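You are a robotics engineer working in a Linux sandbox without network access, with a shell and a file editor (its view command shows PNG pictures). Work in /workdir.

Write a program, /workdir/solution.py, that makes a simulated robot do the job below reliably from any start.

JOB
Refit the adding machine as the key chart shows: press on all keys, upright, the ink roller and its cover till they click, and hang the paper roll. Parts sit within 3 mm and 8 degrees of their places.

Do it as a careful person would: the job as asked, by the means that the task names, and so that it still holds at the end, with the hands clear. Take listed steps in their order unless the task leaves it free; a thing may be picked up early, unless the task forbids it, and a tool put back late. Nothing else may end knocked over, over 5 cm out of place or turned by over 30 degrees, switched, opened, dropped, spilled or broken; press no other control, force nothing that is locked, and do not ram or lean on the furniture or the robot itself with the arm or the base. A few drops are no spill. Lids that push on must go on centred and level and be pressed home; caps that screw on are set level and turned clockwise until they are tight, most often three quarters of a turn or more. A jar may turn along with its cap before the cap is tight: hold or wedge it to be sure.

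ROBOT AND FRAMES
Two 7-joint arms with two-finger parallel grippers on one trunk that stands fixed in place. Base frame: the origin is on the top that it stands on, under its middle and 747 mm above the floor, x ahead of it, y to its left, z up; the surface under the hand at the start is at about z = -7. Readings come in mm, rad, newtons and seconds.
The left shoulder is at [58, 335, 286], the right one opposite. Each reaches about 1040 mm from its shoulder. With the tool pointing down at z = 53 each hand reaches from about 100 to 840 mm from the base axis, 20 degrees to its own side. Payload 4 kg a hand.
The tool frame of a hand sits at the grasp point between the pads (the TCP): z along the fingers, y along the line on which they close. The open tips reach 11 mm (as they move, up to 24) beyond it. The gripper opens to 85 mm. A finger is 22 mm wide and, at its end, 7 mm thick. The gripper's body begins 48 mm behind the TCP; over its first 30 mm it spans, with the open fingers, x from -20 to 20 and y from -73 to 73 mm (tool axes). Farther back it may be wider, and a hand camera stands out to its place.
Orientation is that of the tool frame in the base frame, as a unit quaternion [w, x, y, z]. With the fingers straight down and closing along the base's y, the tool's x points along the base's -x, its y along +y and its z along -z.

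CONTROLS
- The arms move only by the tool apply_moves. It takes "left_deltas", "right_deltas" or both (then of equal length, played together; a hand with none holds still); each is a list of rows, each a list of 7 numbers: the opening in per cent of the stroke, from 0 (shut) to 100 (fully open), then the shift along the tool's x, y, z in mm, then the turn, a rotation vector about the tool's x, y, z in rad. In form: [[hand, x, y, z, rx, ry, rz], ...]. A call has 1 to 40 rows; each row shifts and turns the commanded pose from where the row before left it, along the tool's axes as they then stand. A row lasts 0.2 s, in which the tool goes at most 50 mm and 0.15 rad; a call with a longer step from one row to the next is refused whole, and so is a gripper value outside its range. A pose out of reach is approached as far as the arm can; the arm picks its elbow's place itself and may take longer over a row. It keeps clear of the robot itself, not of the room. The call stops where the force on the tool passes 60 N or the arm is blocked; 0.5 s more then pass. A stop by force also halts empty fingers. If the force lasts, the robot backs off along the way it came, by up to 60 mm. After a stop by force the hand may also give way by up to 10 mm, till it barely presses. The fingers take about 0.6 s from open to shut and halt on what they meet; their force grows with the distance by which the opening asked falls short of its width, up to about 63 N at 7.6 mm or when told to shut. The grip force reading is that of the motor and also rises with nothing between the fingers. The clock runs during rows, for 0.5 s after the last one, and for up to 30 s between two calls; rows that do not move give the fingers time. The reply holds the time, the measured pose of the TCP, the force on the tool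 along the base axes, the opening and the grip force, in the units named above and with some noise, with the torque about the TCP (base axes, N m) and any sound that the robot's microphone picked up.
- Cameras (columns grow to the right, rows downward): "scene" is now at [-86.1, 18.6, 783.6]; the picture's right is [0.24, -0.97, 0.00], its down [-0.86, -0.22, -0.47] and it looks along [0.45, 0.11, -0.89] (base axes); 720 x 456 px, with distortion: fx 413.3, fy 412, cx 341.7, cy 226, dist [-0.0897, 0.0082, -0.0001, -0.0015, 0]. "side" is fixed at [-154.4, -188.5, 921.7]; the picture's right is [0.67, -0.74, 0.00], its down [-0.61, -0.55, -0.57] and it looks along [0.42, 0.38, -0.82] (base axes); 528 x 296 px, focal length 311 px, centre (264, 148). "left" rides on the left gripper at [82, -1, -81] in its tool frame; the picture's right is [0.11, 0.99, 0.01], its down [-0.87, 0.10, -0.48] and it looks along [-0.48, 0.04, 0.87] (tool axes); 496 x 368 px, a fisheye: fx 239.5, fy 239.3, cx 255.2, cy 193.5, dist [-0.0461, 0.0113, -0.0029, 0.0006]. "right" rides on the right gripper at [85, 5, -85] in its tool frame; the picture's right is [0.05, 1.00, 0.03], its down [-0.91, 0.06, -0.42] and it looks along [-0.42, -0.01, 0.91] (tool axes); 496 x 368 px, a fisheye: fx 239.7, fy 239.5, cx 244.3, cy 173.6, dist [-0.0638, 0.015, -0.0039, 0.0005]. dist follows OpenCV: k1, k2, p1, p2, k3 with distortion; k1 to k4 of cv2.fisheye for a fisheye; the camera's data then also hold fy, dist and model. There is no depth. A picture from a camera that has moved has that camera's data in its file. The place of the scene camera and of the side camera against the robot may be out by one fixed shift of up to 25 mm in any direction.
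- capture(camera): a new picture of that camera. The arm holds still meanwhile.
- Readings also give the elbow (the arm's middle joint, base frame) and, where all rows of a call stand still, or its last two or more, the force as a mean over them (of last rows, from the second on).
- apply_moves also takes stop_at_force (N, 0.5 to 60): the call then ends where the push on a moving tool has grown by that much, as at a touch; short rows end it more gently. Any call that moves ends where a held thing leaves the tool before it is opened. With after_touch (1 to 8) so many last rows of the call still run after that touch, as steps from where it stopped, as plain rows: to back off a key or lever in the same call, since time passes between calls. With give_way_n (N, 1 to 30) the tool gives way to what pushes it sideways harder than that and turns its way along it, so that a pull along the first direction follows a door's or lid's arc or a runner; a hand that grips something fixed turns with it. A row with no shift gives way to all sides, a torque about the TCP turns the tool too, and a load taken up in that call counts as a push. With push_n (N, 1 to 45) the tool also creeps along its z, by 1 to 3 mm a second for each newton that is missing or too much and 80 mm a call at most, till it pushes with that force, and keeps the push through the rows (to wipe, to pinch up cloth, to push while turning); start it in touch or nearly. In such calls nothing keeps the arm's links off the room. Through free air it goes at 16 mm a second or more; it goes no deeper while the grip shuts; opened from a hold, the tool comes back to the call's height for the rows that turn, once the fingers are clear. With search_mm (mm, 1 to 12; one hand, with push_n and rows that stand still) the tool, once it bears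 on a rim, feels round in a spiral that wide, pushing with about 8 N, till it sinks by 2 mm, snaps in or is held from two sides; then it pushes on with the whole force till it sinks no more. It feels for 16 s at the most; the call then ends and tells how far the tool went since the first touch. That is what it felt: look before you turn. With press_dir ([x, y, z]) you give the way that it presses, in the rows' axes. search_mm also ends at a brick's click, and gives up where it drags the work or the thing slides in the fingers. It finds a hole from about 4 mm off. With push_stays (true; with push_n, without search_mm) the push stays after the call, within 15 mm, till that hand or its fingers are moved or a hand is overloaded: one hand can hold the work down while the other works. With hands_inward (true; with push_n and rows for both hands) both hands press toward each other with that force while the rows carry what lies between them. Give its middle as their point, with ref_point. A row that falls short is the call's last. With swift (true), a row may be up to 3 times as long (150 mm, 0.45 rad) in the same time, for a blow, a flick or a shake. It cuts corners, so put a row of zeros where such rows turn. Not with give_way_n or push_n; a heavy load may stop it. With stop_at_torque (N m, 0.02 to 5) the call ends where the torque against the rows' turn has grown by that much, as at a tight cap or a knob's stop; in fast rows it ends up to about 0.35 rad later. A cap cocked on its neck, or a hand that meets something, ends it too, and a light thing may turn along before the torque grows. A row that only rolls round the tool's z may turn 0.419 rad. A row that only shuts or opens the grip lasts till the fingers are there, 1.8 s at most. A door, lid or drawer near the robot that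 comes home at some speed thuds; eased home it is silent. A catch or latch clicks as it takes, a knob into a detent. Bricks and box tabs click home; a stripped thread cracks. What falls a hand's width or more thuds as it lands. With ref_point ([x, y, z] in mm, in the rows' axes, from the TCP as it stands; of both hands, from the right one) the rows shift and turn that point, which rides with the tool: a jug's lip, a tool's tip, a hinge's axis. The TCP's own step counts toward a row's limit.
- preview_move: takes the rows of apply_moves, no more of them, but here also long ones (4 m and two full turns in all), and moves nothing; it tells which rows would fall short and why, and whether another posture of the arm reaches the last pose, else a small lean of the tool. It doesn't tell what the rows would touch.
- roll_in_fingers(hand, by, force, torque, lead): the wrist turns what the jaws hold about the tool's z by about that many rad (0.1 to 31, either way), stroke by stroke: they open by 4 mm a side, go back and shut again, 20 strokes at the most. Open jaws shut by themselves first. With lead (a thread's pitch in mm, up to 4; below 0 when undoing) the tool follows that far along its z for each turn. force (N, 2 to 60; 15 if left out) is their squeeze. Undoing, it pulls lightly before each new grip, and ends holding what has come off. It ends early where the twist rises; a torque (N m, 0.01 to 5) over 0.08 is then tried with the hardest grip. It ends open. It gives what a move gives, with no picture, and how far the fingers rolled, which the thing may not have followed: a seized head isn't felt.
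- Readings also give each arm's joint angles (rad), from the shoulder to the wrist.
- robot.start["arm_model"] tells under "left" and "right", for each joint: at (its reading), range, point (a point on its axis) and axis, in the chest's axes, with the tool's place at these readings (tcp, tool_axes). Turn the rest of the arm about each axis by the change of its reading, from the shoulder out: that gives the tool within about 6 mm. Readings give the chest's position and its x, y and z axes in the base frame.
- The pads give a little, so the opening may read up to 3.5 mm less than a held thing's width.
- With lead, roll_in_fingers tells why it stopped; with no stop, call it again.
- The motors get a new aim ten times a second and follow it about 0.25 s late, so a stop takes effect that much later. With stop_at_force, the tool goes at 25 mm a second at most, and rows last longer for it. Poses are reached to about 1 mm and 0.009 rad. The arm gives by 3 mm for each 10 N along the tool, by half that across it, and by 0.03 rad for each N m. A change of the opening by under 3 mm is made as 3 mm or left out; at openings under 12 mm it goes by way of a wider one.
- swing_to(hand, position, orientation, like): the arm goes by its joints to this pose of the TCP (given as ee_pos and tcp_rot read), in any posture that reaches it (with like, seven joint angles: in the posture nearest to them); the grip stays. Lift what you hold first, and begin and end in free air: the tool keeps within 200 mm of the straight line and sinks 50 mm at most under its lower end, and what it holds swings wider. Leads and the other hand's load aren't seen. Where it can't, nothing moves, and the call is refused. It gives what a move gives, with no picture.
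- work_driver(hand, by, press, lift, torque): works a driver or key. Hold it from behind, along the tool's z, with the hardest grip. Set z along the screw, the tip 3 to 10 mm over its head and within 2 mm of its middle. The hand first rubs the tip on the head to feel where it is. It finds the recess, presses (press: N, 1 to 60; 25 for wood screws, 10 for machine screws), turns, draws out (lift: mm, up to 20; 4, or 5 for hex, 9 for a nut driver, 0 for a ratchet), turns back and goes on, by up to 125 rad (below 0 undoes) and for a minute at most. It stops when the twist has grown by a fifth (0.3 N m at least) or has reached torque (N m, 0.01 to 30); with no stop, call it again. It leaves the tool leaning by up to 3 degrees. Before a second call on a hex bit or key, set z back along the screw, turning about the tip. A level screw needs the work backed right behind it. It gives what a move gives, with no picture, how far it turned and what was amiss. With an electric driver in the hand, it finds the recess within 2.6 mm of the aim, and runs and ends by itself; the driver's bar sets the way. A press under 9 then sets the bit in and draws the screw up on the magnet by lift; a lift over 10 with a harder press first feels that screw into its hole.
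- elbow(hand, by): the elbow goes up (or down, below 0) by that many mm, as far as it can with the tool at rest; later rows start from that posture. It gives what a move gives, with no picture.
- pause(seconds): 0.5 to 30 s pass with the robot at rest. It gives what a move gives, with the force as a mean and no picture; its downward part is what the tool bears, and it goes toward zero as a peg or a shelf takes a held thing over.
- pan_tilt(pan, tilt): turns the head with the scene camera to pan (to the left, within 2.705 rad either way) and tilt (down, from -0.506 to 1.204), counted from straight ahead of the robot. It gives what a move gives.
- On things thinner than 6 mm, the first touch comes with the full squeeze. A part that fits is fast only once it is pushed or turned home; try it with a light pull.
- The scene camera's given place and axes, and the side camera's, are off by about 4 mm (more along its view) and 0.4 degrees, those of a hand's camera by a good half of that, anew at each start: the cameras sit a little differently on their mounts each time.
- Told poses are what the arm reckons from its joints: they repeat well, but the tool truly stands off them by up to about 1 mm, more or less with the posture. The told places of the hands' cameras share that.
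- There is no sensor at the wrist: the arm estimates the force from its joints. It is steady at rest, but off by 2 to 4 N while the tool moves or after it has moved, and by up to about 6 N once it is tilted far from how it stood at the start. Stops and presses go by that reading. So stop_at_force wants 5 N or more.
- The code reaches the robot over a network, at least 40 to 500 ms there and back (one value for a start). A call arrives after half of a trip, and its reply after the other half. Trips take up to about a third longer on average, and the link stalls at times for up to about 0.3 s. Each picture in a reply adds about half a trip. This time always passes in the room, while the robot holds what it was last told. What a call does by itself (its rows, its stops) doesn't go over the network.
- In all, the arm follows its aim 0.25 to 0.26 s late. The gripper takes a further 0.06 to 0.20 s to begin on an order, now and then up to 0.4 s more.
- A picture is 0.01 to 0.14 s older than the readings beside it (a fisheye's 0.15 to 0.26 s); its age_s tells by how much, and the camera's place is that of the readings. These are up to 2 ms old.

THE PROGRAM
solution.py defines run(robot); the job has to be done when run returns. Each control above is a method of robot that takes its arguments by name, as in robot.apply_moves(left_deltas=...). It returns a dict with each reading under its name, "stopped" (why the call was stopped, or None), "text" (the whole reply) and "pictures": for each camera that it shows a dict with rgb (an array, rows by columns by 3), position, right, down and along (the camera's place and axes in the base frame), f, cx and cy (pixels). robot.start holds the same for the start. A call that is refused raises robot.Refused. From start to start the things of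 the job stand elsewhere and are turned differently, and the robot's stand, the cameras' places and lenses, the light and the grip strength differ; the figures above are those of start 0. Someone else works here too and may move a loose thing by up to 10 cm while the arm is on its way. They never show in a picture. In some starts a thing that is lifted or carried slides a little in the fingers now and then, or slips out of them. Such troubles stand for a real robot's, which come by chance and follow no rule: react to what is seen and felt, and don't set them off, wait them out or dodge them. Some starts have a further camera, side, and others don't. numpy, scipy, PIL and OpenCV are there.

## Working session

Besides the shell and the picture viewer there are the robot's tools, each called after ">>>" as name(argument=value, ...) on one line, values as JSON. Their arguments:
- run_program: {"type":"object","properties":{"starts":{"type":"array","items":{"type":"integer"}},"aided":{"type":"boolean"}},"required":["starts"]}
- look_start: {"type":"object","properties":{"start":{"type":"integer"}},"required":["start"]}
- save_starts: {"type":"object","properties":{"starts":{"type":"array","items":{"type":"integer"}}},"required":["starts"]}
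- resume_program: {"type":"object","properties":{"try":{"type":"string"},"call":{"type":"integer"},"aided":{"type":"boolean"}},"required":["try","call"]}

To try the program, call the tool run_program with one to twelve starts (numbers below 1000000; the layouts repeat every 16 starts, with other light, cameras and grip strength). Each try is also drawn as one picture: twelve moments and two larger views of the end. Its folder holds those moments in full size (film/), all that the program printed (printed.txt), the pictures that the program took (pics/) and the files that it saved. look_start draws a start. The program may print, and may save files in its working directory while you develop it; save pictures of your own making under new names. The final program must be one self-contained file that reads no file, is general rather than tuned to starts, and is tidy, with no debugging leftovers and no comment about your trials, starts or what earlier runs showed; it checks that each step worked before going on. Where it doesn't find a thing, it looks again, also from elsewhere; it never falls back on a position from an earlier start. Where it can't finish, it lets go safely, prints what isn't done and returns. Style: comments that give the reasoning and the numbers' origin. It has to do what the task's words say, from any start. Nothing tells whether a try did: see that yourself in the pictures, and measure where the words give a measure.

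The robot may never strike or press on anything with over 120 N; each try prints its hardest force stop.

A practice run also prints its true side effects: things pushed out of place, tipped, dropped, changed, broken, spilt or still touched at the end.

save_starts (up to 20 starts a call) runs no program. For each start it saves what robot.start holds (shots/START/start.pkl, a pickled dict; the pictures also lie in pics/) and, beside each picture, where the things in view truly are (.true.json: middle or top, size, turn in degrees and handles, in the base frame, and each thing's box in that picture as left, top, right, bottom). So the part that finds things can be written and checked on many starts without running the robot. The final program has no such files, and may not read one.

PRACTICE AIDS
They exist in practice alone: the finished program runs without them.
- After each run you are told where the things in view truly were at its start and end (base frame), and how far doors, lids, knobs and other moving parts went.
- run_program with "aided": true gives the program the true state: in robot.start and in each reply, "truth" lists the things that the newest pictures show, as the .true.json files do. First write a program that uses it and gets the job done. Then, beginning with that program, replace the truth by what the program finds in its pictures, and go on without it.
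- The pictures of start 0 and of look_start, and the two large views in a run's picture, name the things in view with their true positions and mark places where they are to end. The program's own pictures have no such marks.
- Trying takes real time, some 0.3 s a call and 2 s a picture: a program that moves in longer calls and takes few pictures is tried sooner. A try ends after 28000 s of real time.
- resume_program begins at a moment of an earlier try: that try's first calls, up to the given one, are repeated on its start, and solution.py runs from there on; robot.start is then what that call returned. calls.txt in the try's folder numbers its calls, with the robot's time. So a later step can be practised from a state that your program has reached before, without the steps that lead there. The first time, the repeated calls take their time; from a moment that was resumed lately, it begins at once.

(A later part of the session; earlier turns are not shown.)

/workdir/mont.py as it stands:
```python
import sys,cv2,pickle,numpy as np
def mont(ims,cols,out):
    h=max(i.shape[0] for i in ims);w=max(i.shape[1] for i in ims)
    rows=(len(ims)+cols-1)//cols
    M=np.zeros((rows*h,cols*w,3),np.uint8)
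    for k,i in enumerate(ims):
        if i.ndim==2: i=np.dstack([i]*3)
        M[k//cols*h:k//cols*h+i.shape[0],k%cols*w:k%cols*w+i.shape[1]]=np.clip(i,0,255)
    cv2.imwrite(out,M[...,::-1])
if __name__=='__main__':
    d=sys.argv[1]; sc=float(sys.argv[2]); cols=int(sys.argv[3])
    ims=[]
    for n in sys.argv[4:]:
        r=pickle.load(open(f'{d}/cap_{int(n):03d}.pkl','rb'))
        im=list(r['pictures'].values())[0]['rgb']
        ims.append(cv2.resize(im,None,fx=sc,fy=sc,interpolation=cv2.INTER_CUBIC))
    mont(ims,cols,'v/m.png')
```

```bash
cd /workdir && cat src/e_fit.py src/g_chart.py src/h_desk.py
```

```text
# ----------------------------------------------------------------------------
# Loose parts are measured by painting their faces over the pictures
# ----------------------------------------------------------------------------
CIRCLE = np.array([(math.cos(k * 15 * DEG), math.sin(k * 15 * DEG)) for k in range(24)])
CUBE_TURNS = Rotation.create_group("O").as_matrix().round()      # the 24 ways that a box can lie


def uppermost(frame, size):
    """A box's frame turned so that z stands on the face that looks up, and its size along those axes."""
    way = max(CUBE_TURNS, key=lambda way: frame[2, :3] @ way[:, 2] + 1e-3 * np.trace(way))
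    return frame @ pose(rotation=way), np.abs(size @ way)


class Patch:
    """The pixels round a part, laid out in mm on the plane that faces the camera there."""

    def __init__(self, view, corners, margin, blockers=(), backdrop=(), fineness=50):
        """Blockers are boxes that may hide the part; backdrop holds groups of boxes that show behind it."""
        self.eye, self.middle = view.eye, corners.mean(0)
        self.range = norm(self.middle - self.eye)
        self.axes = turn(swing_between(Z, unit(self.eye - self.middle)))
        radius = norm(self.flat(corners)).max() + margin
        self.pixel = self.range / view.focal[0]
        self.step = max(self.pixel, radius / fineness)
        side = 2 * int(radius / self.step) + 1
        grid = plane_grid(pose(self.middle, self.axes), side, side, self.step)
        self.picture = view.sample(grid)
        self.spots = self.flat(grid.reshape(-1, 3))
        near = (self.outside(corners) < margin).reshape(side, side)
        self.used = near & visible(view, grid, blockers)
        self.share = self.used.sum() / near.sum()
        self.spots, self.sights = self.flat(grid[self.used]), grid[self.used] - self.eye
        # The background may change smoothly on the way round the part.
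        angles = np.arctan2(self.spots[:, 1], self.spots[:, 0])[:, None] * [1, 2, 3]
        self.waves = np.column_stack([np.cos(angles), np.sin(angles)])
        self.behind = [np.min([self.outside(box.corners()[some]) for box in group], 0)
                       for group in backdrop for some in (np.s_[:], np.s_[1::2])]       # whole boxes, and their tops
        self.soften(0)

    def soften(self, blur):
        picture = cv2.GaussianBlur(self.picture, (0, 0), blur / self.step) if blur else self.picture
        self.colours = picture[self.used]
        self.blur = math.hypot(blur, 0.9 * self.pixel)     # the lenses blur by about 0.9 px
        self.background = np.column_stack([self.waves, *map(self.cover, self.behind)])

    def flat(self, points):
        local = (points - self.eye) @ self.axes
        return local[..., :2] * (-self.range / local[..., 2:])

    def outside(self, corners, radius=0.0):
        """How far each pixel lies outside the hull of some corners, or of balls round them."""
        flat = self.flat(corners)
        if radius:
            flat = (flat[:, None] + radius * CIRCLE[::2]).reshape(-1, 2)
        hull = flat[cv2.convexHull(flat.astype(np.float32), returnPoints=False)[:, 0]]
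        normals = unit(np.roll(hull, -1, 0) - hull)[:, ::-1] * [1, -1]
        return (normals @ self.spots.T - np.sum(hull * normals, 1)[:, None]).max(0)

    def cover(self, distances):
        """The blurred share of each pixel that lies inside an outline."""
        return 0.5 - 0.5 * np.tanh(0.85 * distances / self.blur)

    def on_plane(self, frame):
        """Where each pixel's line of sight meets a frame's x-y plane, in that frame."""
        eye, sights = place(inverse(frame), self.eye), self.sights @ frame[:3, :3]
        return eye[:2] - sights[:, :2] * eye[2] / np.minimum(sights[:, 2:], -1e-3)

    def layers(self, part, frame, swell):
        """The shares of background, contact shadow, silhouette and single faces in each pixel."""
        outside, faces = part.paint(self, frame, swell)
        around = 1 - self.cover(outside)
        shadow = around * np.exp(-np.maximum(outside, 0) / 2.5)
        return np.column_stack([around, shadow, around[:, None] * self.background, 1 - around, *faces])


def fit_part(part, patches, start, spreads, blurs, rounds=6):
    """Moves a part from a start pose till its painted faces explain the patches best.

    Each layer's colour is solved for anew, so light and colour cast do not matter. spreads tells how far the
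    pose may shift and turn in its own axes. Returns the pose and what is left unexplained, as a log spread.
    """
    spreads = np.array([*spreads, 0.2])     # the last lets the outline swell, as bright things do in a picture
    values = np.zeros(7)
    free = np.flatnonzero(spreads)

    def posed(at):
        change = at * spreads
        return start @ pose(change[:3], turn(change[3:6])), change[6]

    for blur in blurs:
        weights = [np.ones((len(patch.spots), 1)) for patch in patches]
        for patch in patches:
            patch.soften(blur)
        for _ in range(rounds):
            curvature, pull, unexplained = np.eye(len(free)), -values[free], 0.0
            for index, patch in enumerate(patches):
                layers, weight = patch.layers(part, *posed(values)), weights[index]
                explain = np.linalg.solve((layers * weight).T @ layers + 0.01 * np.eye(layers.shape[1]),
                                          (layers * weight).T)
                paints = explain @ patch.colours
                rest = patch.colours - layers @ paints
                # Whitening lets the colour ratios, which shade does not touch, count for more than brightness.
                noise = np.linalg.cholesky((rest * weight).T @ rest / weight.sum() + 0.5 * np.eye(3))
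                whiten = np.linalg.inv(noise).T
                rest = rest @ whiten
                slopes = []
                for step in 1e-3 * np.eye(7)[free]:
                    slope = (patch.layers(part, *posed(values + step)) - layers) @ paints @ whiten / 1e-3
                    slopes.append(((slope - layers @ (explain @ slope)) * np.sqrt(weight)).ravel())
                slopes = np.array(slopes)
                alike = 30 * (patch.blur / patch.step) ** 2     # so many neighbouring pixels share one error
                curvature += slopes @ slopes.T / alike
                pull += slopes @ (rest * np.sqrt(weight)).ravel() / alike
                weights[index] = 1 / (1 + np.sum(rest ** 2, 1, keepdims=True) / 8)
                unexplained += np.log(np.diag(noise)).mean() / len(patches)
            values[free] += np.linalg.solve(curvature, pull)
    return posed(values)[0], unexplained


class Block:
    """A key, the ink roller or the cover. Its frame lies in its middle, with the legend on top and the socket below."""

    def __init__(self, name, size, radius, socket, glyph=None):
        self.name, self.size, self.radius = name, np.asarray(size, float), radius
        self.socket, self.glyph = socket, glyph
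        self.top = pose(Z * self.size[2] / 2)
        self.underside = pose(-Z * self.size[2] / 2, turn(X * math.pi))
        # One face's shade gives way to the next half way round the rounded edge between them.
        core, bevel = self.size / 2 - radius, radius * math.sqrt(0.5)
        quarters = [(a, b, math.cos(t), math.sin(t)) for a in (-1, 1) for b in (-1, 1) for t in (0, 0.785, 1.57)]
        self.faces = [np.array([core * np.roll([1, a, b], axis) + bevel * np.roll([1, a * c, b * s], axis)
                                for a, b, c, s in quarters]) for axis in (2, 0)]

    def box(self, frame):
        return Box(frame, self.size, self.radius)

    def corners(self, frame):
        return self.box(frame).corners()

    def contour(self, frame, eye):
        """Points on the silhouette and round the uppermost face, with their normals."""
        lying, size = uppermost(frame, self.size)
        box, spacing = Box(lying, size, self.radius), size.min() / 8
        return [np.vstack(both) for both in zip(box.outline(eye, spacing), box.rim(eye, spacing))]

    def paint(self, patch, frame, swell):
        """How far each pixel lies outside the silhouette, and the shares of the faces and marks in it."""
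        outside = patch.outside(Box(frame, self.size - 2 * self.radius).corners(), self.radius) - swell
        facing = np.copysign(1, place(inverse(frame), patch.eye))
        end, flank = (patch.cover(patch.outside(place(frame, face * facing)) - swell) for face in self.faces)
        plane, mark = (self.top, self.glyph) if facing[2] > 0 else (self.underside, self.socket)
        spots = patch.on_plane(frame @ plane)
        ink = mark.ink(spots, patch.blur) if mark else 0 * end
        return outside, [end, end[:, None] * np.clip(spots / self.size[:2], -1, 1), flank * (1 - end), ink]


class Roll:
    """The paper roll. Its frame lies in its middle, with x along the axle."""
    name, glyph = "paper roll", None

    def __init__(self, scale):
        self.size = scale * np.array([57.1, 48.2, 48.2])
        self.axle = scale * np.array([84.8, 6.4])

    def box(self, frame):
        return Box(frame, self.size)

    @staticmethod
    def rings(frame, places, diameter):
        ring = CIRCLE @ np.array([Y, Z]) * diameter / 2
        return place(frame, np.vstack([ring + X * x for x in places]))

    def corners(self, frame):
        return np.vstack([self.rings(frame, (-size[0] / 2, size[0] / 2), size[1]) for size in (self.size, self.axle)])

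    def contour(self, frame, eye):
        """Points on what shows of the paper's two rims, with their normals."""
        points = self.rings(frame, (-self.size[0] / 2, self.size[0] / 2), self.size[1])
        spokes = place(inverse(frame), points) * [0, 1, 1] @ frame[:3, :3].T
        shown = np.sum(spokes * (eye - points), 1) > 0
        return points[shown], unit(np.cross(np.cross(spokes, frame[:3, 0]), points - eye))[shown]

    def paint(self, patch, frame, swell):
        def outside(places, diameter):
            return patch.outside(self.rings(frame, places, diameter)) - swell

        half, eye = self.size[0] / 2, place(inverse(frame), patch.eye)
        paper, faces = outside((-half, half), self.size[1]), []
        barrel = patch.cover(paper)
        for end in (-1, 1):
            axle = patch.cover(outside((end * half, end * self.axle[0] / 2), self.axle[1]))
            if end * eye[0] > half:
                disc = patch.cover(outside([end * half], self.size[1]))
                faces += [axle, axle * patch.cover(paper), disc * (1 - axle)]
                barrel = barrel * (1 - disc)
            else:
                faces += [axle * (1 - patch.cover(paper)), 0 * axle, 0 * axle]
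        # The barrel darkens toward its sides.
        across = unit(np.cross(frame[:3, 0], patch.eye - frame[:3, 3]))
        aside = np.clip(patch.sights @ across / (self.size[1] / 2), -1, 1)
        return paper, faces + [barrel[:, None] * aside[:, None] ** [1, 2, 5, 6]]


def contour_match(view, part, frame, others):
    """How well the picture's edges bear out each of some poses that lie near a part's expected one."""
    points, normals = part.contour(frame, view.eye)
    seen = visible(view, points + normals) & visible(view, points - normals)
    changes = np.array(others) @ inverse(frame)

    def colours(spots):
        return np.maximum(view.sample(np.array([place(change, spots) for change in changes])), 0) + 10

    inner, outer = (np.log(colours(points[seen] + aside * normals[seen])) for aside in (-0.8, 0.8))
    steps = norm(outer - inner)
    scores = np.mean(steps / (steps + 0.3), 1)      # a strong edge counts for little more than a fair one
    if part.glyph and unit(view.eye - frame[:3, 3]) @ frame[:3, 2] > 0.4:
        spots = 0.9 * part.glyph.scale * plane_grid(np.eye(4), 16, 16, 1).reshape(-1, 3)
        ink = part.glyph.sign * part.glyph.ink(spots[:, :2], 0.7)
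        scores += 0.3 * standardised(colours(place(frame @ part.top, spots)).mean(-1)) @ standardised(ink)
    return scores


def standardised(rows):
    return unit(rows - rows.mean(-1, keepdims=True))


# ----------------------------------------------------------------------------
# The key chart
# ----------------------------------------------------------------------------
class Chart:
    """The chart on its easel. Its frame lies on the desk under the middle column of keys, y away from the reader.

    The numbers are read off a picture of it that was rectified to its plane.
    """
    MIDDLE, EXTENT = np.array([75, 0, 115]), 380
    LEAN, PITCH, ENLARGED = 60 * DEG, 48.4, 2.44

    def __init__(self, frame=np.eye(4), scale=1.0):
        self.frame, self.scale = frame, scale

    @classmethod
    def find(cls, view):
        """Seeks the chart along the back of the desk. Its look changes with its place, so it takes several sketches."""
        rough = [spot(cls(), view, np.array([540, y, 0]), 110, np.arange(-115, -64, 5) * DEG, (0.9, 0.98, 1.06), 7.0)[1]
                 for y in range(-150, 351, 100)]
        finds = [spot(chart, view, chart.frame[:3, 3], 40, heading(chart.frame[:3, 0]) + np.arange(-8, 9, 2) * DEG,
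                      np.arange(0.85, 1.13, 0.03), 4.0) for chart in rough]
        chart = max(finds, key=lambda find: find[0])[1]
        chart.settle(view, 0.0)
        return chart

    def field(self, x, y, width, height, frame=None):
        sheet = (self.frame if frame is None else frame) @ pose(rotation=turn(X * self.LEAN))
        return Box(sheet @ pose(self.scale * np.array([x, y, 0])), self.scale * np.array([width, height, 0.1]))

    def cell(self, cell, frame=None):
        width, height = (self.PITCH * (2 if index % 1 else 1) - 5 for index in cell)
        return self.field((cell[0] - 2) * self.PITCH, 187.5 - cell[1] * self.PITCH, width, height, frame)

    def shades(self, frame=None):
        """The sheet, the machine drawn on it, its display and its keys."""
        fields = [((83, 157, 440, 314), 190), ((1, 132.5, 252, 243), 85), ((1, 232, 195, 28), 170)]
        return ([(self.field(*field, frame), level) for field, level in fields]
                + [(self.cell(cell, frame), 170) for cell in STEMS])

    def paint(self, patch, frame, swell):
        outlines = [patch.outside(box.corners()) - swell for box, _ in self.shades(frame)[1:]]
        return outlines[0], [patch.cover(outline) for outline in outlines[1:]]

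    def settle(self, view, level):
        """Fits the pose to a view, and takes the distance from the rule that the chart stands on the desk."""
        patch = Patch(view, self.shades()[1][0].corners(), 15)
        frame, _ = fit_part(self, [patch], self.frame, [15, 15, 30, 0.02, 0.01, 0.1], (8, 4))
        stretch = (level - view.eye[2]) / (frame[2, 3] - view.eye[2])
        self.frame, self.scale = shifted(frame, (stretch - 1) * (frame[:3, 3] - view.eye)), self.scale * stretch

    def read(self, view):
        """Which key goes on which stem, and how well the legends matched."""
        keys = [part for part in catalogue(1.0).values() if part.glyph]
        scores = np.full((len(STEMS), len(keys)), -9.0)
        for row, cell in zip(scores, STEMS):
            span = tuple(2 if index % 1 else 1 for index in cell)
            fitting = [key for key in keys if CELLS_SPANNED.get(key.name, (1, 1)) == span]
            frame = self.cell(cell).frame @ np.diag([self.ENLARGED * self.scale] * 3 + [1])
            for score, index, _ in read_marks(view, frame, [key.glyph for key in fitting], 1.8, [0]):
                row[keys.index(fitting[index])] = score
        cells, chosen = linear_sum_assignment(-scores)
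        return {keys[k].name: STEMS[c] for c, k in zip(cells, chosen)}, scores[cells, chosen].mean()


# ----------------------------------------------------------------------------
# The desk, and how much room a hand has on it
# ----------------------------------------------------------------------------
BOARD = 8.0     # the thickness of the two boards on which the parts are laid out


@functools.lru_cache(maxsize=None)
def hand_points(gap):
    """Points all over a hand, in its tool frame, and the distance that each should keep from things."""
    tool = np.eye(4)
    boxes = hand_boxes(tool, gap) + [spanning(tool, (-40, 40), (-42, 42), (-330, -78)),      # wrist
                                     spanning(tool, (40, 108), (-25, 25), (-125, -72))]      # camera
    points = []
    for box in boxes:
        counts = np.clip(np.ceil(box.half / 2), 2, 6).astype(int)
        lattice = np.array(list(itertools.product(*(np.linspace(-1, 1, count) for count in counts))))
        points.append(place(box.frame, lattice[np.abs(lattice).max(1) == 1] * box.half))
    points = np.vstack(points)
    return points, np.clip((tip_reach(gap) - points[:, 2] - 20) / 8, 0, 12)


class Desk:
    """What stands on the desk: the machine, the chart, the robot's own feet, and a map of everything else."""
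    STEP, HEIGHT = 2.0, 12.0        # the map's cells, and its plane, which cuts through the keys
    UNSEEN, TAKEN, BARE = range(3)

    def __init__(self, machine, chart, arms):
        self.machine, self.chart = machine, chart
        self.grid = plane_grid(pose([330, 50, 0]), 400, 800, self.STEP)     # all that the hands can reach
        self.cells = np.full(self.grid.shape[:2], self.UNSEEN, np.uint8)
        self.warmth = np.zeros(self.grid.shape[:2], np.float32)
        self.seen_from = np.full(self.grid.shape[:2], np.inf)
        base = np.eye(4)
        self.feet = [pose(arm.shoulder * [1, 1, 0]) for arm in arms]
        self.robot = [spanning(base, (-100, 75), (-55, 55), (-20, 110)),        # the head's mast and its foot
                      spanning(base, (-100, 50), (-35, 35), (0, 900))]
        for foot in self.feet:      # each arm's column, and the plate that it stands on
            self.robot += [Box(shifted(foot, 140 * Z), (92, 92, 420), 46), spanning(foot, (-50, 50), (-50, 50), (-20, 0))]
        self.walls = []

    @property
    def level(self):
        return self.machine.frame[2, 3]

    def solids(self):
        """The boxes of all that is known to stand in a hand's or a camera's way."""
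        boxes = [self.machine.shape(name) for name in ("deck", "hump", "plinth", "forks")]
        boxes += [part.box(self.machine.frame @ seat) for part, seat in self.machine.fitted.items() if not part.glyph]
        return boxes + [self.chart.shades()[0][0].grown(4), *self.robot]

    def index(self, points):
        offset = (np.asarray(points)[..., :2] - self.grid[0, 0, :2]) / self.STEP
        return np.array([-offset[..., 1], offset[..., 0]])

    def note(self, view, blockers=()):
        """Enters a view in the map, wherever it looks down about as steeply as the best view before it."""
        away = norm((self.grid - view.eye)[..., :2])
        cells = np.argwhere(away < np.minimum(self.seen_from + 30, 1.6 * (view.eye[2] - self.level)))
        window = tuple(slice(low, high + 1) for low, high in zip(cells.min(0), cells.max(0)))
        grid = self.grid[window] + Z * (self.level + self.HEIGHT)
        colours, wood = view.sample(grid), paints(view, grid)["wood"]
        new = np.zeros_like(wood)
        new[tuple((cells - cells.min(0)).T)] = True
        new &= wood | (colours[..., 0] < 245)       # overexposed wood looks white
        new[new] = visible(view, grid[new], [*self.solids(), *blockers])
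        self.cells[window][new] = np.where(wood[new], self.BARE, self.TAKEN)
        self.warmth[window][new] = (hues(colours[new]) - view.tints[0])[:, 0]
        self.seen_from[window][new] = away[window][new]

    def around(self, spot, radius):
        return norm((self.grid - spot)[..., :2]) < radius

    def on_fixtures(self, spots):
        """Which spots lie on the reams or the chart or beyond the desk: on anything larger than a part."""
        huge = self.distances(self.distances(self.cells == self.BARE) > 55) < 55 + 4
        return map_coordinates(huge, self.index(np.reshape(spots, (-1, 3))), order=0, mode="nearest")

    def find_walls(self):
        """Follows the desk's left and right edges. A wall may stand beyond either."""
        large = cv2.morphologyEx(np.uint8(self.cells == self.TAKEN), cv2.MORPH_OPEN, disc(21))
        edge = self.grid[(self.cells == self.BARE) & (cv2.dilate(large, disc(3)) > 0)]
        bare = self.grid[::5, ::5][self.cells[::5, ::5] == self.BARE]
        self.walls = []
        for side in (-1, 1):
            best = (60, None)       # an edge has to show for 120 mm
            for angle in (90 * side + np.arange(-20, 21)) * DEG:
                outward = turn(Z * angle)
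                counts = np.convolve(np.histogram(edge @ outward[:, 0], np.arange(400, 900, 2))[0], np.ones(5), "same")
                distance = 401 + 2 * counts.argmax()
                if counts.max() > best[0] and np.mean(bare @ outward[:, 0] > distance + 10) < 0.003:
                    best = (counts.max(), spanning(pose(rotation=outward), (distance, 2000), (-2000, 2000), (0, 2000)))
            self.walls += [best[1]] if best[1] else []

    def distances(self, mask):
        """How far each cell lies outside a mask, below 0 inside it."""
        mask = np.uint8(mask)
        return self.STEP * (cv2.distanceTransform(1 - mask, cv2.DIST_L2, 5) - cv2.distanceTransform(mask, cv2.DIST_L2, 5))

    def relief(self, spared=None, eye=None):
        """Heights and distance maps of the things on the map, leaving out what a box covered as seen from an eye.

        Small things are no higher than a key on a board (25 mm), large ones no higher than the roll (60 mm).
        """
        taken = cv2.morphologyEx(np.uint8(self.cells == self.TAKEN), cv2.MORPH_CLOSE, disc(3)) > 0
        if spared:
            points = self.grid[taken] + Z * (self.level + self.HEIGHT)
            taken[taken] = ~(spared.hides(eye, points) | spared.hides(spared.frame[:3, 3] + 2000 * Z, points))
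        # The arms' plates and the machine are known better than the map shows them.
        for foot in self.feet:
            taken &= np.abs(self.grid - foot[:3, 3]).max(-1) > 54
        taken[taken] = self.machine.shape("deck").distance(self.grid[taken] + Z * (self.level + self.HEIGHT)) > 4
        small = cv2.morphologyEx(np.uint8(taken), cv2.MORPH_OPEN, disc(3))
        large = cv2.morphologyEx(small, cv2.MORPH_OPEN, disc(21))
        large = cv2.dilate(large, disc(9)) & small      # gives the corners back
        return [(25, self.distances(small)), (60, self.distances(large))]

    def room(self, tool, gap, relief=(), boxes=()):
        """How far a hand stays from everything."""
        points, keep = hand_points(round(gap))
        points = place(tool, points)
        heights = points[:, 2] - self.level
        distances = [box.distance(points) for box in (*self.solids(), *self.walls, *boxes)]
        distances.append(np.where(keep > 0, heights - BOARD, np.inf))       # the fingertips feel their own way
        for height, spread in relief:
            aside = map_coordinates(spread, self.index(points), order=1, mode="nearest")
            distances.append(np.maximum(aside, heights - height))
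        return np.min(np.array(distances) - keep)

    def clearings(self):
        """Spots all over the desk, and how far round each there is nothing but even, bare wood."""
        warmth = cv2.medianBlur(self.warmth, 5)
        edges = cv2.morphologyEx(warmth, cv2.MORPH_GRADIENT, disc(5)) > 0.09       # where a board ends
        things = cv2.morphologyEx(np.uint8((self.cells != self.BARE) | edges), cv2.MORPH_OPEN, disc(3))
        return self.grid[::8, ::8].reshape(-1, 3) + Z * self.level, self.distances(things)[::8, ::8].ravel()
```

```bash
cd /workdir && cat src/f_parts.py; cat devtail.py dev.py
```

```text
# ----------------------------------------------------------------------------
# The parts and their legends
# ----------------------------------------------------------------------------
# Pen strokes traced from close pictures of the caps, in mm from a cap's middle: lines (x, y, x, y) and
# arcs (x, y, radius x, radius y, from, to in degrees). The signs stand above the middle, and the
# 8 has the smaller loop on top, which tells which way up those keys go.
STROKES = {
    "0": [(0, 0, 2.9, 5.1, 0, 360)],
    "1": [(-2.6, 3.8, 0.1, 5.1), (0.4, 5.1, 0.4, -4.6), (-2.7, -4.9, 3.2, -4.9)],
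    "2": [(-0.1, 2.9, 2.8, 2.3, -20, 165), (2.2, 1.1, -2.7, -3.4), (-3.3, -4.9, 3, -4.9)],
    "3": [(-0.2, 2.9, 2.8, 2.2, -55, 165), (-0.2, -2.4, 3, 2.5, -165, 95)],
    "4": [(1.9, 5.1, 1.9, -5.2), (0.9, 5, -3.3, -0.9), (-3.8, -2.6, 3.6, -2.6)],
    "5": [(2.3, 5.1, -2.2, 5.1), (-2.6, 5, -2.9, 0.3), (-0.3, -2, 3.2, 3, -150, 135)],
    "6": [(0, -0.7, 2.4, 2.4, 0, 360), (0.1, 2, 2.6, 3.3, 50, 210), (-3.3, -6, 3.3, -6)],
    "7": [(-3.1, 5, 3, 5), (2.5, 3.5, 0.2, -0.4), (-0.3, -1.5, -1.2, -5.2)],
    "8": [(0, 2.8, 2.7, 2.5, 0, 360), (0, -2.4, 3, 2.7, 0, 360)],
    "9": [(-0.2, 2.7, 2.4, 2.4, 0, 360), (-0.3, -0.1, 2.7, 3.2, -130, 30), (-3.3, -6, 3.3, -6)],
    "point": [(0, 0, 0.6, 0.8, 0, 360)],
    "plus": [(-3.3, 0.7, 3.3, 0.7), (0, 4.1, 0, -2.7)],
    "minus": [(-3.3, 2.3, 3.3, 2.3)],
    "times": [(-2.9, 3.6, 2.9, -2.2), (2.9, 3.6, -2.9, -2.2)],
    "divide": [(-3.3, 0.7, 3.3, 0.7), (0, 3.6, 0, 4.1), (0, -2.2, 0, -2.7)],
    "equals": [(-3.3, 3.3, 3.3, 3.3), (-3.3, -1.1, 3.3, -1.1)],
    "clear": [(0.2, 0.2, 4.6, 5.1, 35, 325)],
}
CELLS_SPANNED = {"0": (2, 1), "plus": (1, 2), "equals": (1, 2)}
# Where each paint lies from white among the hues (see hues): direction and its play in degrees, and the
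# least and most distance. The boards have orange's direction, but stay within 0.8 of white.
PAINTS = {"white": (0, 180, 0, 0.1), "grey": (198, 50, 0.06, 0.32), "blue": (203, 22, 0.33, 3),
          "red": (47, 13, 0.4, 3), "orange": (24, 9, 0.88, 3), "purple": (138, 25, 0.2, 3)}
PAINT_OF = {"plus": "blue", "minus": "blue", "times": "blue", "divide": "blue", "clear": "red",
            "equals": "orange", "ink roller": "purple", "cover": "grey"}


class Mark:
    """A legend or the dark mouth of a socket, drawn at ten pixels a mm. The sign is 1 for pale ink."""

    def __init__(self, scale, sign=-1):
        self.scale, self.sign, self.blurred = scale, sign, {}
        self.drawing = np.zeros((241, 241), np.float32)

    @classmethod
    def legend(cls, name, scale):
        mark = cls(scale, 1 if PAINT_OF.get(name) in ("blue", "red") else -1)
        pen = (152, 122) if name in "689" else (166, 134)       # its half axes, in sixteenths of a pixel
        for x, y, a, b, *span in STROKES[name]:
            if span:
                angles = np.linspace(*span, 90) * DEG
                path = np.column_stack([x + a * np.cos(angles), y + b * np.sin(angles)])
            else:
                path = np.linspace((x, y), (a, b), 40)
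            for spot in np.round(path * [160, -160] + 16 * 120).astype(int).tolist():
                cv2.ellipse(mark.drawing, spot, pen, 0, 0, 360, 1.0, -1, shift=4)
        return mark

    @classmethod
    def mouth(cls, width, height, scale):
        mark = cls(scale)
        mark.drawing[np.all(np.abs(plane_grid(np.eye(4), 241, 241, 0.2)) < [width, height, 1], -1)] = 1
        return mark

    def ink(self, spots, blur):
        """How much of the mark lies at some spots of its face, seen with a blur."""
        blur = max(0.1, round(blur / self.scale, 1))
        if blur not in self.blurred:
            self.blurred[blur] = cv2.GaussianBlur(self.drawing, (0, 0), 10 * blur)
        x, y = np.moveaxis(10 * spots / self.scale, -1, 0)
        return map_coordinates(self.blurred[blur], [120 - y, 120 + x], order=1)


def catalogue(scale):
    """All parts by name. Their sizes at scale 1 are triangulated, and gauged between the jaws."""
    parts, socket = [], Mark.mouth(8, 8, scale)
    for name in STROKES:
        size = 19.0 + PITCH * (np.array(CELLS_SPANNED.get(name, (1, 1))) - 1)
        parts.append(Block(name, scale * np.array([*size, 15.0]), 1.5, socket, Mark.legend(name, scale)))
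    parts += [Block("ink roller", scale * np.array([30.0, 18.0, 17.0]), 2.5, Mark.mouth(14, 8, scale)),
              Block("cover", scale * np.array([85.0, 49.0, 30.0]), 1.0, Mark.mouth(20, 11, 4 * scale)), Roll(scale)]
    return {part.name: part for part in parts}


def paint_of(part):
    return PAINT_OF.get(part.name, "white")


def kind(part):
    """Parts of one kind differ in nothing but their legends."""
    return paint_of(part), *part.size


def hues(rgb):
    """Warmth (red over blue) and redness (red over green) as logs. Shade leaves both unchanged."""
    logs = np.log(np.maximum(rgb, 0) + 4)
    return logs[..., :1] - logs[..., :0:-1]


def paints(view, grid):
    """For each paint, and for bare wood, which points of a grid show it."""
    white, wood = view.tints
    tones = hues(cv2.GaussianBlur(view.sample(grid), (0, 0), 0.8)) - white
    bearing, distance = np.arctan2(tones[..., 1], tones[..., 0]), norm(tones)
    shown = {paint: (np.abs(wrap(bearing - direction * DEG)) <= play * DEG) & (least <= distance) & (distance < most)
             for paint, (direction, play, least, most) in PAINTS.items()}
    shown["wood"] = (tones[..., 0] > wood) & (tones[..., 1] < 0.6 * tones[..., 0] + 0.07) & ~shown["orange"]
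    shown["white"] &= ~shown["wood"]
    shown["grey"] |= shown["white"]
    return shown


def read_marks(view, face, marks, reach, angles):
    """Matches marks of one scale within a reach of a frame's origin, in its x-y plane.

    Returns (correlation, index of the mark, pose) for each mark and angle, the best first.
    """
    pixel = norm(face[:3, 3] - view.eye) / view.focal[0] / norm(face[:3, 0])
    step = 0.6 * marks[0].scale
    slack = round(reach / step)
    spots = plane_grid(np.eye(4), 29, 29, step)[..., :2]
    inside = norm(spots) < 13.8 * step      # stays on the cap however that is turned
    picture = view.sample(plane_grid(face, 29 + 2 * slack, 29 + 2 * slack, step)).mean(-1)
    windows = sliding_window_view(picture, inside.shape)[..., inside].reshape(-1, inside.sum())
    # Wood grain can look like a legend too, but only faintly so.
    contrast = windows.std(1) / (windows.mean(1) + 1)
    windows = standardised(windows) * np.minimum(1, contrast / 0.05)[:, None]
    shifts = plane_grid(np.eye(4), 2 * slack + 1, 2 * slack + 1, step).reshape(-1, 3)
    turned = np.array([spots[inside] @ turn(Z * angle)[:2, :2] for angle in angles])
    matches = []
    for index, mark in enumerate(marks):
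        scores = mark.sign * standardised(mark.ink(turned, pixel)) @ windows.T
        matches += [(row.max(), index, face @ pose(shifts[row.argmax()], turn(Z * angle)))
                    for row, angle in zip(scores, angles)]
    return sorted(matches, key=lambda match: -match[0])


def read_legend(view, frame, keys, reach, angles=np.arange(36) * 10 * DEG):
    """Sightings of some keys of one kind near a pose, by their legends, the best first."""
    top = keys[0].top
    return [Sighting(score, keys[index], face @ inverse(top))
            for score, index, face in read_marks(view, frame @ top, [key.glyph for key in keys], reach, angles)]


class Sighting:
    """A place where a part seems to lie. From a score of SURE on, it is no mere patch of the part's paint."""
    SURE = 0.8

    def __init__(self, score, part, frame):
        self.score, self.part, self.frame = score, part, frame

    @property
    def spot(self):
        return self.frame[:3, 3]


def footprints(mask, known, size, step):
    """Finds rectangles of a size in a mask. Returns (fit from 0 to 1, row, column, angle) for each."""
    side = 2 * int((norm(size) / 2 + 12) / step) + 1
    spots = plane_grid(np.eye(4), side, side, step)[..., :2]
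    angles = np.arange(0, 180 if size[0] != size[1] else 90, 15) * DEG
    scores = []
    for angle in angles:
        outside = (np.abs(spots @ turn(Z * angle)[:2, :2]) - size / 2).max(-1)
        # The ring keeps 5 mm off, as a part's flanks show too.
        inner, ring = (np.float32(zone / zone.sum()) for zone in (outside < -1, (outside > 5) & (outside < 11)))
        scores.append(cv2.filter2D(np.float32(mask), -1, inner) ** 2
                      - cv2.filter2D(np.float32(mask + 0.5 * ~known), -1, ring))
    best = cv2.GaussianBlur(np.max(scores, 0), (0, 0), 0.7)
    peaks = np.argwhere((best == cv2.dilate(best, np.ones((13, 13), np.uint8))) & (best > 0.45))
    return [(best[r, c], r, c, angles[np.argmax([score[r, c] for score in scores])]) for r, c in peaks]


def spot_parts(view, parts, middle, radius, blockers=()):
    """Looks for upright parts by their paint, size and legend round a point of the surface that they lie on."""
    found = []
    for (paint, *size), group in itertools.groupby(sorted(parts, key=kind), kind):
        group, step = list(group), min(size[:2]) / 12
        side = 2 * int((radius + max(size)) / step)
        grid = plane_grid(pose(middle + Z * 0.7 * size[2]), side, side, step)
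        known = visible(view, grid, blockers)
        mask = np.uint8(known & paints(view, grid)[paint])
        if group[0].glyph:
            mask = cv2.morphologyEx(mask, cv2.MORPH_CLOSE, np.ones((5, 5), np.uint8))     # fills the legend
        for fit, row, column, angle in footprints(mask, known, np.array(size[:2]), step):
            spot = grid[row, column] - Z * 0.2 * size[2]
            if norm((spot - middle)[:2]) > radius:
                continue
            if group[0].glyph is None:
                found.append(Sighting(fit, group[0], pose(spot, turn(Z * angle))))
                continue
            angles = np.arange(36) * 10 * DEG
            if size[0] != size[1]:
                angles = angles[np.abs(np.sin(angles - angle)) < 0.5]
            read = read_legend(view, pose(spot), group, 7, angles)[0]
            if read.score > 0.62:
                found.append(Sighting(0.7 * read.score + 0.3 * fit, read.part, read.frame))
    return distinct(found)


def spot_strays(view, parts, middle, radius, blockers=()):
    """Looks for patches of the parts' paints, of a size that they could show however they lie, in a level plane."""
    step, found = 1.5, []
    side = 2 * int((radius + 60) / step)
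    grid = plane_grid(pose(middle), side, side, step)
    known, shown = visible(view, grid, blockers), paints(view, grid)
    level = view.sample(grid).mean(-1)
    shown["white"] &= level > 0.6 * np.percentile(level, 85)     # the machine has a white key's hue, but is dark
    for part in {kind(part): part for part in parts}.values():
        short, medium, long = np.sort(part.size) / step
        mask = cv2.morphologyEx(np.uint8(known & shown[paint_of(part)]), cv2.MORPH_CLOSE, disc(7))
        _, _, stats, centres = cv2.connectedComponentsWithStats(cv2.morphologyEx(mask, cv2.MORPH_OPEN, disc(7)))
        for area, (column, row) in zip(stats[1:, cv2.CC_STAT_AREA], centres[1:].round().astype(int)):
            if 0.4 * short * medium < area < 3.5 * medium * long and norm(grid[row, column] - middle) < radius:
                found.append(Sighting(0.5 - 0.1 * abs(math.log(area / medium / long)), part, pose(grid[row, column])))
    return found


def disc(cells):
    return cv2.getStructuringElement(cv2.MORPH_ELLIPSE, (cells, cells))


def distinct(sightings):
    """The best sighting of each place, the best of all first."""
    kept = []
    for sighting in sorted(sightings, key=lambda s: -s.score):
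        if all(np.any(np.abs(place(inverse(other.frame), sighting.spot))[:2] > other.part.size[:2] / 2 + 4)
               for other in kept):
            kept.append(sighting)
    return kept


def paint_share(view, part, spot):
    """How much of a small disc round a point shows a part's paint. The socket's mouth is left out."""
    facing = pose(spot, turn(swing_between(Z, unit(view.eye - spot))))
    grid = plane_grid(facing, 12, 12, part.size.min() / 12)
    ring = np.abs(norm(grid - spot) / part.size.min() - 0.4) < 0.12
    seen = ring & visible(view, grid)
    return np.sum(paints(view, grid)[paint_of(part)] & seen) / max(seen.sum(), 20)


def likeness(part, frame, view):
    """How well a view bears out that a part lies upright at a pose, from 0 to 1."""
    share = paint_share(view, part, frame[:3, 3])
    return min(read_legend(view, frame, [part], 1.2, [0])[0].score, 5 * share) if part.glyph else share


class Gauge:
    """Close views of one part, from which it is measured. The first looks straight down on it."""

    def __init__(self, views, blockers=(), backdrop=()):
        self.views, self.blockers, self.backdrop = views, blockers, backdrop

    def fits(self, guesses, margin, blurs, spreads=(5, 5, 8, 0.3, 0.3, 0.2), rounds=6, fineness=50):
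        """Fits some guesses to the same pixels. Returns them with the best first."""
        corners = np.vstack([guess.part.corners(guess.frame) for guess in guesses])
        patches = [Patch(view, corners, margin, self.blockers, self.backdrop, fineness) for view in self.views]
        patches = [patch for patch in patches if patch.share > 0.5]
        if len(patches) < 2:
            raise Setback(f"the {guesses[0].part.name} was not seen from two sides")
        fits = [(guess.part, *fit_part(guess.part, patches, guess.frame, spreads, blurs, rounds)) for guess in guesses]
        return sorted((Sighting(-rest, part, frame) for part, frame, rest in fits), key=lambda fit: -fit.score)

    def polished(self, guess):
        """The last, sharp fit. A part either lies flat or leans on something, at the least a board's 8 mm."""
        part, frame = guess.part, guess.frame
        lying, size = uppermost(frame, part.size)
        tilt = swing_between(lying[:3, 2], Z)
        turns = np.full(3, 0.2)
        if isinstance(part, Roll):
            frame = pose(frame[:3, 3], turn(Z * heading(frame[:3, 0])) @ turn(-Y * math.asin(frame[2, 0])))
            turns[0] = 0
        elif norm(tilt) < 0.7 * 8 / norm(size[:2]) and not self.backdrop:
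            frame = nudged(frame, [0, 0, 0, *tilt])
            turns *= np.abs(frame[2, :3]).round()
        return self.fits([Sighting(0, part, frame)], 3.5, (0.5, 0), [5, 5, 8, *turns])[0]

    def upright_key(self, sighting, keys):
        """Which of some keys of one kind lies legend up at a sighting, and how."""
        def readings(*where):
            matches, taken = read_legend(self.views[0], *where), []
            for match in matches:
                if match.score > matches[0].score - 0.1 and all(
                        match.part is not other.part or gap_between(match.frame, other.frame)[1] > 25 * DEG
                        for other in taken):
                    taken.append(match)
            return taken[:6]

        rough = self.fits(readings(sighting.frame, keys, 5), 6, (2.2, 1, 0))[0]
        # With the outline known, the legend reads without distortion.
        key = self.polished(self.fits(readings(rough.frame, keys, 1.2, np.arange(4) * 90 * DEG), 3, (0,))[0])
        key.score = min(likeness(key.part, key.frame, view) for view in self.views)
        if read_marks(self.views[0], key.frame @ key.part.top, [key.part.socket], 0.6, [0])[0][0] > key.score:
            key.score = 0.0
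        return key

    def any_way_up(self, sighting, parts):
        """Which of some parts of one paint lies at a sighting, and on which face. The views go all round it."""
        # Along the first view's line of sight, the part lies where the other views show its paint.
        sight = unit(self.views[0].eye - sighting.spot)
        spots = sighting.spot + np.arange(-24, 50, 2)[:, None] * sight
        shares = np.array([np.mean([paint_share(view, sighting.part, spot) for view in self.views[1:]]) for spot in spots])
        middle = spots[shares >= 0.8 * shares.max()].mean(0)
        guesses = []
        for part in {kind(part): part for part in parts}.values():
            sides = [0 * X] if isinstance(part, Roll) else [0 * X, X * math.pi / 2, Y * math.pi / 2, X * math.pi]
            tilts = np.array([0 * X, X, -X, Y, -Y]) * 9 / part.size.min()
            guesses += [Sighting(0, part, pose(middle, turn(Z * angle) @ turn(tilt) @ turn(side)))
                        for angle, tilt, side in itertools.product(np.arange(8) * math.pi / 8, tilts, sides)]
        size = sighting.part.size.min()
        guesses = self.fits(guesses, 2, (0.15 * size,), [0] * 6, rounds=1, fineness=14)[:12]
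        guesses = self.fits(guesses, 4, (0.12 * size, 0.06 * size), [5, 5, 5, 0.3, 0.3, 0.3], 4, fineness=20)[:5]
        outline = self.fits(guesses, 3, (0,), [5, 5, 5, 0.3, 0.3, 0.3])[0]
        part, alike = outline.part, [part for part in parts if kind(part) == kind(outline.part)]
        if isinstance(part, Block):
            ways = [outline.frame @ pose(rotation=way) for way in CUBE_TURNS
                    if np.abs(np.abs(part.size @ way) - part.size).max() < 4.5]
            outline = max((self.marked(alike, frame) for frame in ways), key=lambda way: way.score)
            Gauge.debug = sorted({(round(float(self.marked(alike, f).score), 2), round(float(f[2, 2]))) for f in ways})[::-1][:6]  #DEV
        found = self.polished(outline)
        found.score = min(2 * paint_share(view, part, found.spot) for view in self.views
                          if visible(view, found.spot[None], self.blockers)[0])
        return found

    def marked(self, alike, frame):
        """Scores a pose by how well legend and socket show on the faces where it puts them."""
        part, score = alike[0], 0.15 * frame[2, 2]      # where nothing shows, the socket is underneath
        for plane, marks in ((part.underside, [part.socket]), (part.top, [key.glyph for key in alike if key.glyph])):
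            face = frame @ plane
            steepness, view = max(((unit(view.eye - face[:3, 3]) @ face[:3, 2], view) for view in self.views),
                                  key=lambda option: option[0])
            if marks and steepness > 0.25:
                match, index, _ = read_marks(view, face, marks, 1.8, [0])[0]
                part, score = alike[index], score + match - 0.5
        return Sighting(score, part, frame)


import pickle, time, traceback
_S = dict(pics=0, calls=0, clock=0, views=[], file=None, t0=0, q3=0, ey=0)
def _f(a):
    if isinstance(a,(float,np.floating)): return '%.2f'%a
    if isinstance(a,np.ndarray): return np.array2string(a,precision=2,suppress_small=True,max_line_width=200)
    return str(a)
def log(*a):
    if _S['file']: print('%d c%d p%d'%(_S['clock'],_S['calls'],_S['pics']),*map(_f,a),file=_S['file'],flush=True)
    else: print(*map(_f,a))
class _R:
    def __init__(s,r): s.r=r; s.start=r.start; s.Refused=r.Refused
    def __getattr__(s,n):
        def call(**k):
            _S['calls']+=1; r=getattr(s.r,n)(**k); _S['clock']=r.get('clock',_S['clock'])
            if n=='capture': _S['pics']+=1; _S['truth']=r.get('truth')
            if n=='preview_move' and 'every row' not in r['text']: log('   preview',r['text'][:200])
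            if n=='swing_to': log('   swing',r['left_joint angles'],r['right_joint angles'],r['stopped'])
            if r.get('heard') and r['heard']!='snap': log('   HEARD',r['heard'])
            if r.get('stopped') and ('stop_at_force' not in k or 'push' not in r['stopped']): log('   STOP',r['stopped'])
            for a in('left','right'):
                if a+'_elbow' in r and _S['pics']>2: _S['q3']=max(_S['q3'],abs(r[a+'_joint angles'][2])); _S['ey']=max(_S['ey'],r[a+'_elbow'][1])
            return r
        return call
def dev_start(robot):
    _S['file']=open('log.txt','w'); _S['t0']=time.time(); look=Arm.look; init=Job.__init__
    def jinit(s,r): _S['job']=s; init(s,r)
    def logged(s):
        v=look(s); d=dict(v.__dict__); d['rgb']=v.rgb.astype(np.uint8); m=_S['job'].machine
        d.update(truth={t['name']:t for t in _S['truth'] or []},clock=_S['clock'],n=_S['pics'],side=s.side,mframe=m.frame,mscale=m.scale,fitted={p.name:f for p,f in m.fitted.items()}); _S['views'].append(d); return v
    Arm.look=logged; Job.__init__=jinit
    return _R(robot)
def dev_end(job):
    log('END real %.0f cpu %.0f'%(time.time()-_S['t0'],time.process_time()),'q3',_S['q3'],'elbow y',_S['ey'],'missing',[n for n,p in job.parts.items() if p not in job.machine.fitted])
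    d=job.desk
    pickle.dump(dict(views=_S['views'],chart=d and (d.chart.frame,d.chart.scale),cells=d and d.cells),open('views.pkl','wb'))
def say(t): log('   say',t) if 'Setback' not in t else None
def mark(view,tag,part=None,frame=None,count=1):
    _S['views'][-1].update(tag=tag,pname=part and part.name,pframe=frame,count=count); return view
import glob,pickle,copy,time,sys,os
for _f in sorted(glob.glob('/workdir/src/*.py')): exec(compile(open(_f).read(),_f,'exec'))
from mont import mont
np.set_printoptions(precision=2,suppress=True,linewidth=200)
DATA={int(f.split('start')[1].split('/')[0]):f for f in glob.glob('/workdir/runs/00[678]_start*/data.pkl')}
def load(n):
    D=pickle.load(open(DATA[n],'rb')); D['views']=[]
    for d in D['data']:
        if 'pic' not in d: continue
        v=View(d['pic']); v.tag=d['tag']; v.side=d['side']; v.truth={t['name']:t for t in d['truth']}
        if d['side']!='scene': v.tool=v.camera@inverse(D['mount'][d['side']]); v.gap=d['gap']
        D['views'].append(v)
    D['s']=D['truth']['adding machine']['size'][1]/267
    return D
def sel(D,tag=None,side=None): return [v for v in D['views'] if (tag is None or v.tag==tag) and (side is None or v.side==side)]
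def u8(im,g=1): return np.ascontiguousarray(np.clip(im*g,0,255).astype(np.uint8))
def calibrated(n):
    cal=pickle.load(open('/workdir/cal.pkl','rb')); D=load(n); D['machine']={}
    D['views']=[v for v in D['views'] if v.side=='scene' or (n,v.side) in cal]
    for v in D['views']:
        if v.side!='scene': v.camera=v.tool@cal[n,v.side][0]
    for side in ('left','right'):
        if (n,side) in cal: _,fr,sc=cal[n,side]; D['machine'][side]=Machine(shifted(fr,Z*(sc-D['s'])*200),D['s'])
    for side,k in D['machine'].items():
        t=k.tints(sel(D,'machine',side))
        for v in sel(D,None,side): v.tints=t
    D['z']=D['machine']['right'].frame[2,3]
    return D
def runviews(run):
    D=pickle.load(open(glob.glob('/workdir/runs/%s*/views.pkl'%run)[0] if not os.path.exists('/workdir/runs/%s/views.pkl'%run) else '/workdir/runs/%s/views.pkl'%run,'rb')); V={}
    for d in D['views']:
        v=View.__new__(View); v.__dict__.update(d); V[d['n']]=v
    class L(dict):
        def __getitem__(s,k):
            v=copy.copy(dict.__getitem__(s,k)); v.rgb=v.rgb.astype(np.float32); return v
    return L(V),D
def log(*a): print(*a)
def mark(v,*a): return v
class FakeRobot:
    class Refused(Exception): pass
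    def __init__(s): s.start=pickle.load(open(glob.glob('/workdir/shots/*/start.pkl')[0],'rb'))
    def capture(s,camera): return s.start
    def preview_move(s,**k): return {'text':'every row'}
def replay(run,upto):
    V,D=runviews(run); job=Job(FakeRobot()); last=V[max(n for n in V if n<=upto)]
    job.machine=Machine(last.mframe,last.mscale); job.parts=catalogue(last.mscale)
    job.machine.fitted={job.parts[k]:f for k,f in last.fitted.items()}
    job.desk=Desk(job.machine,Chart(*D['chart']),job.arms)
    for n in V:
        if n>upto: break
        v=V[n]; a=getattr(job,v.side); a.mount=inverse(v.tool)@v.camera; a.tints=v.tints; job.arm=a
        if v.tints is not None and getattr(v,'tag','seen') in('seen','drop'): job.desk.note(v)
        if n<=29: job.desk.find_walls()
    return job,V
def mapimg(job):
    d=job.desk; im=np.array([[60,60,60],[220,60,60],[200,200,160]],np.uint8)[d.cells]
    for w in d.walls: im[w.distance(d.grid+100*Z)<0]//=2
    im[(d.relief()[1][1]<0)&(d.cells==1)]//=np.uint8([2,1,1])
    return np.ascontiguousarray(np.rot90(im))
```

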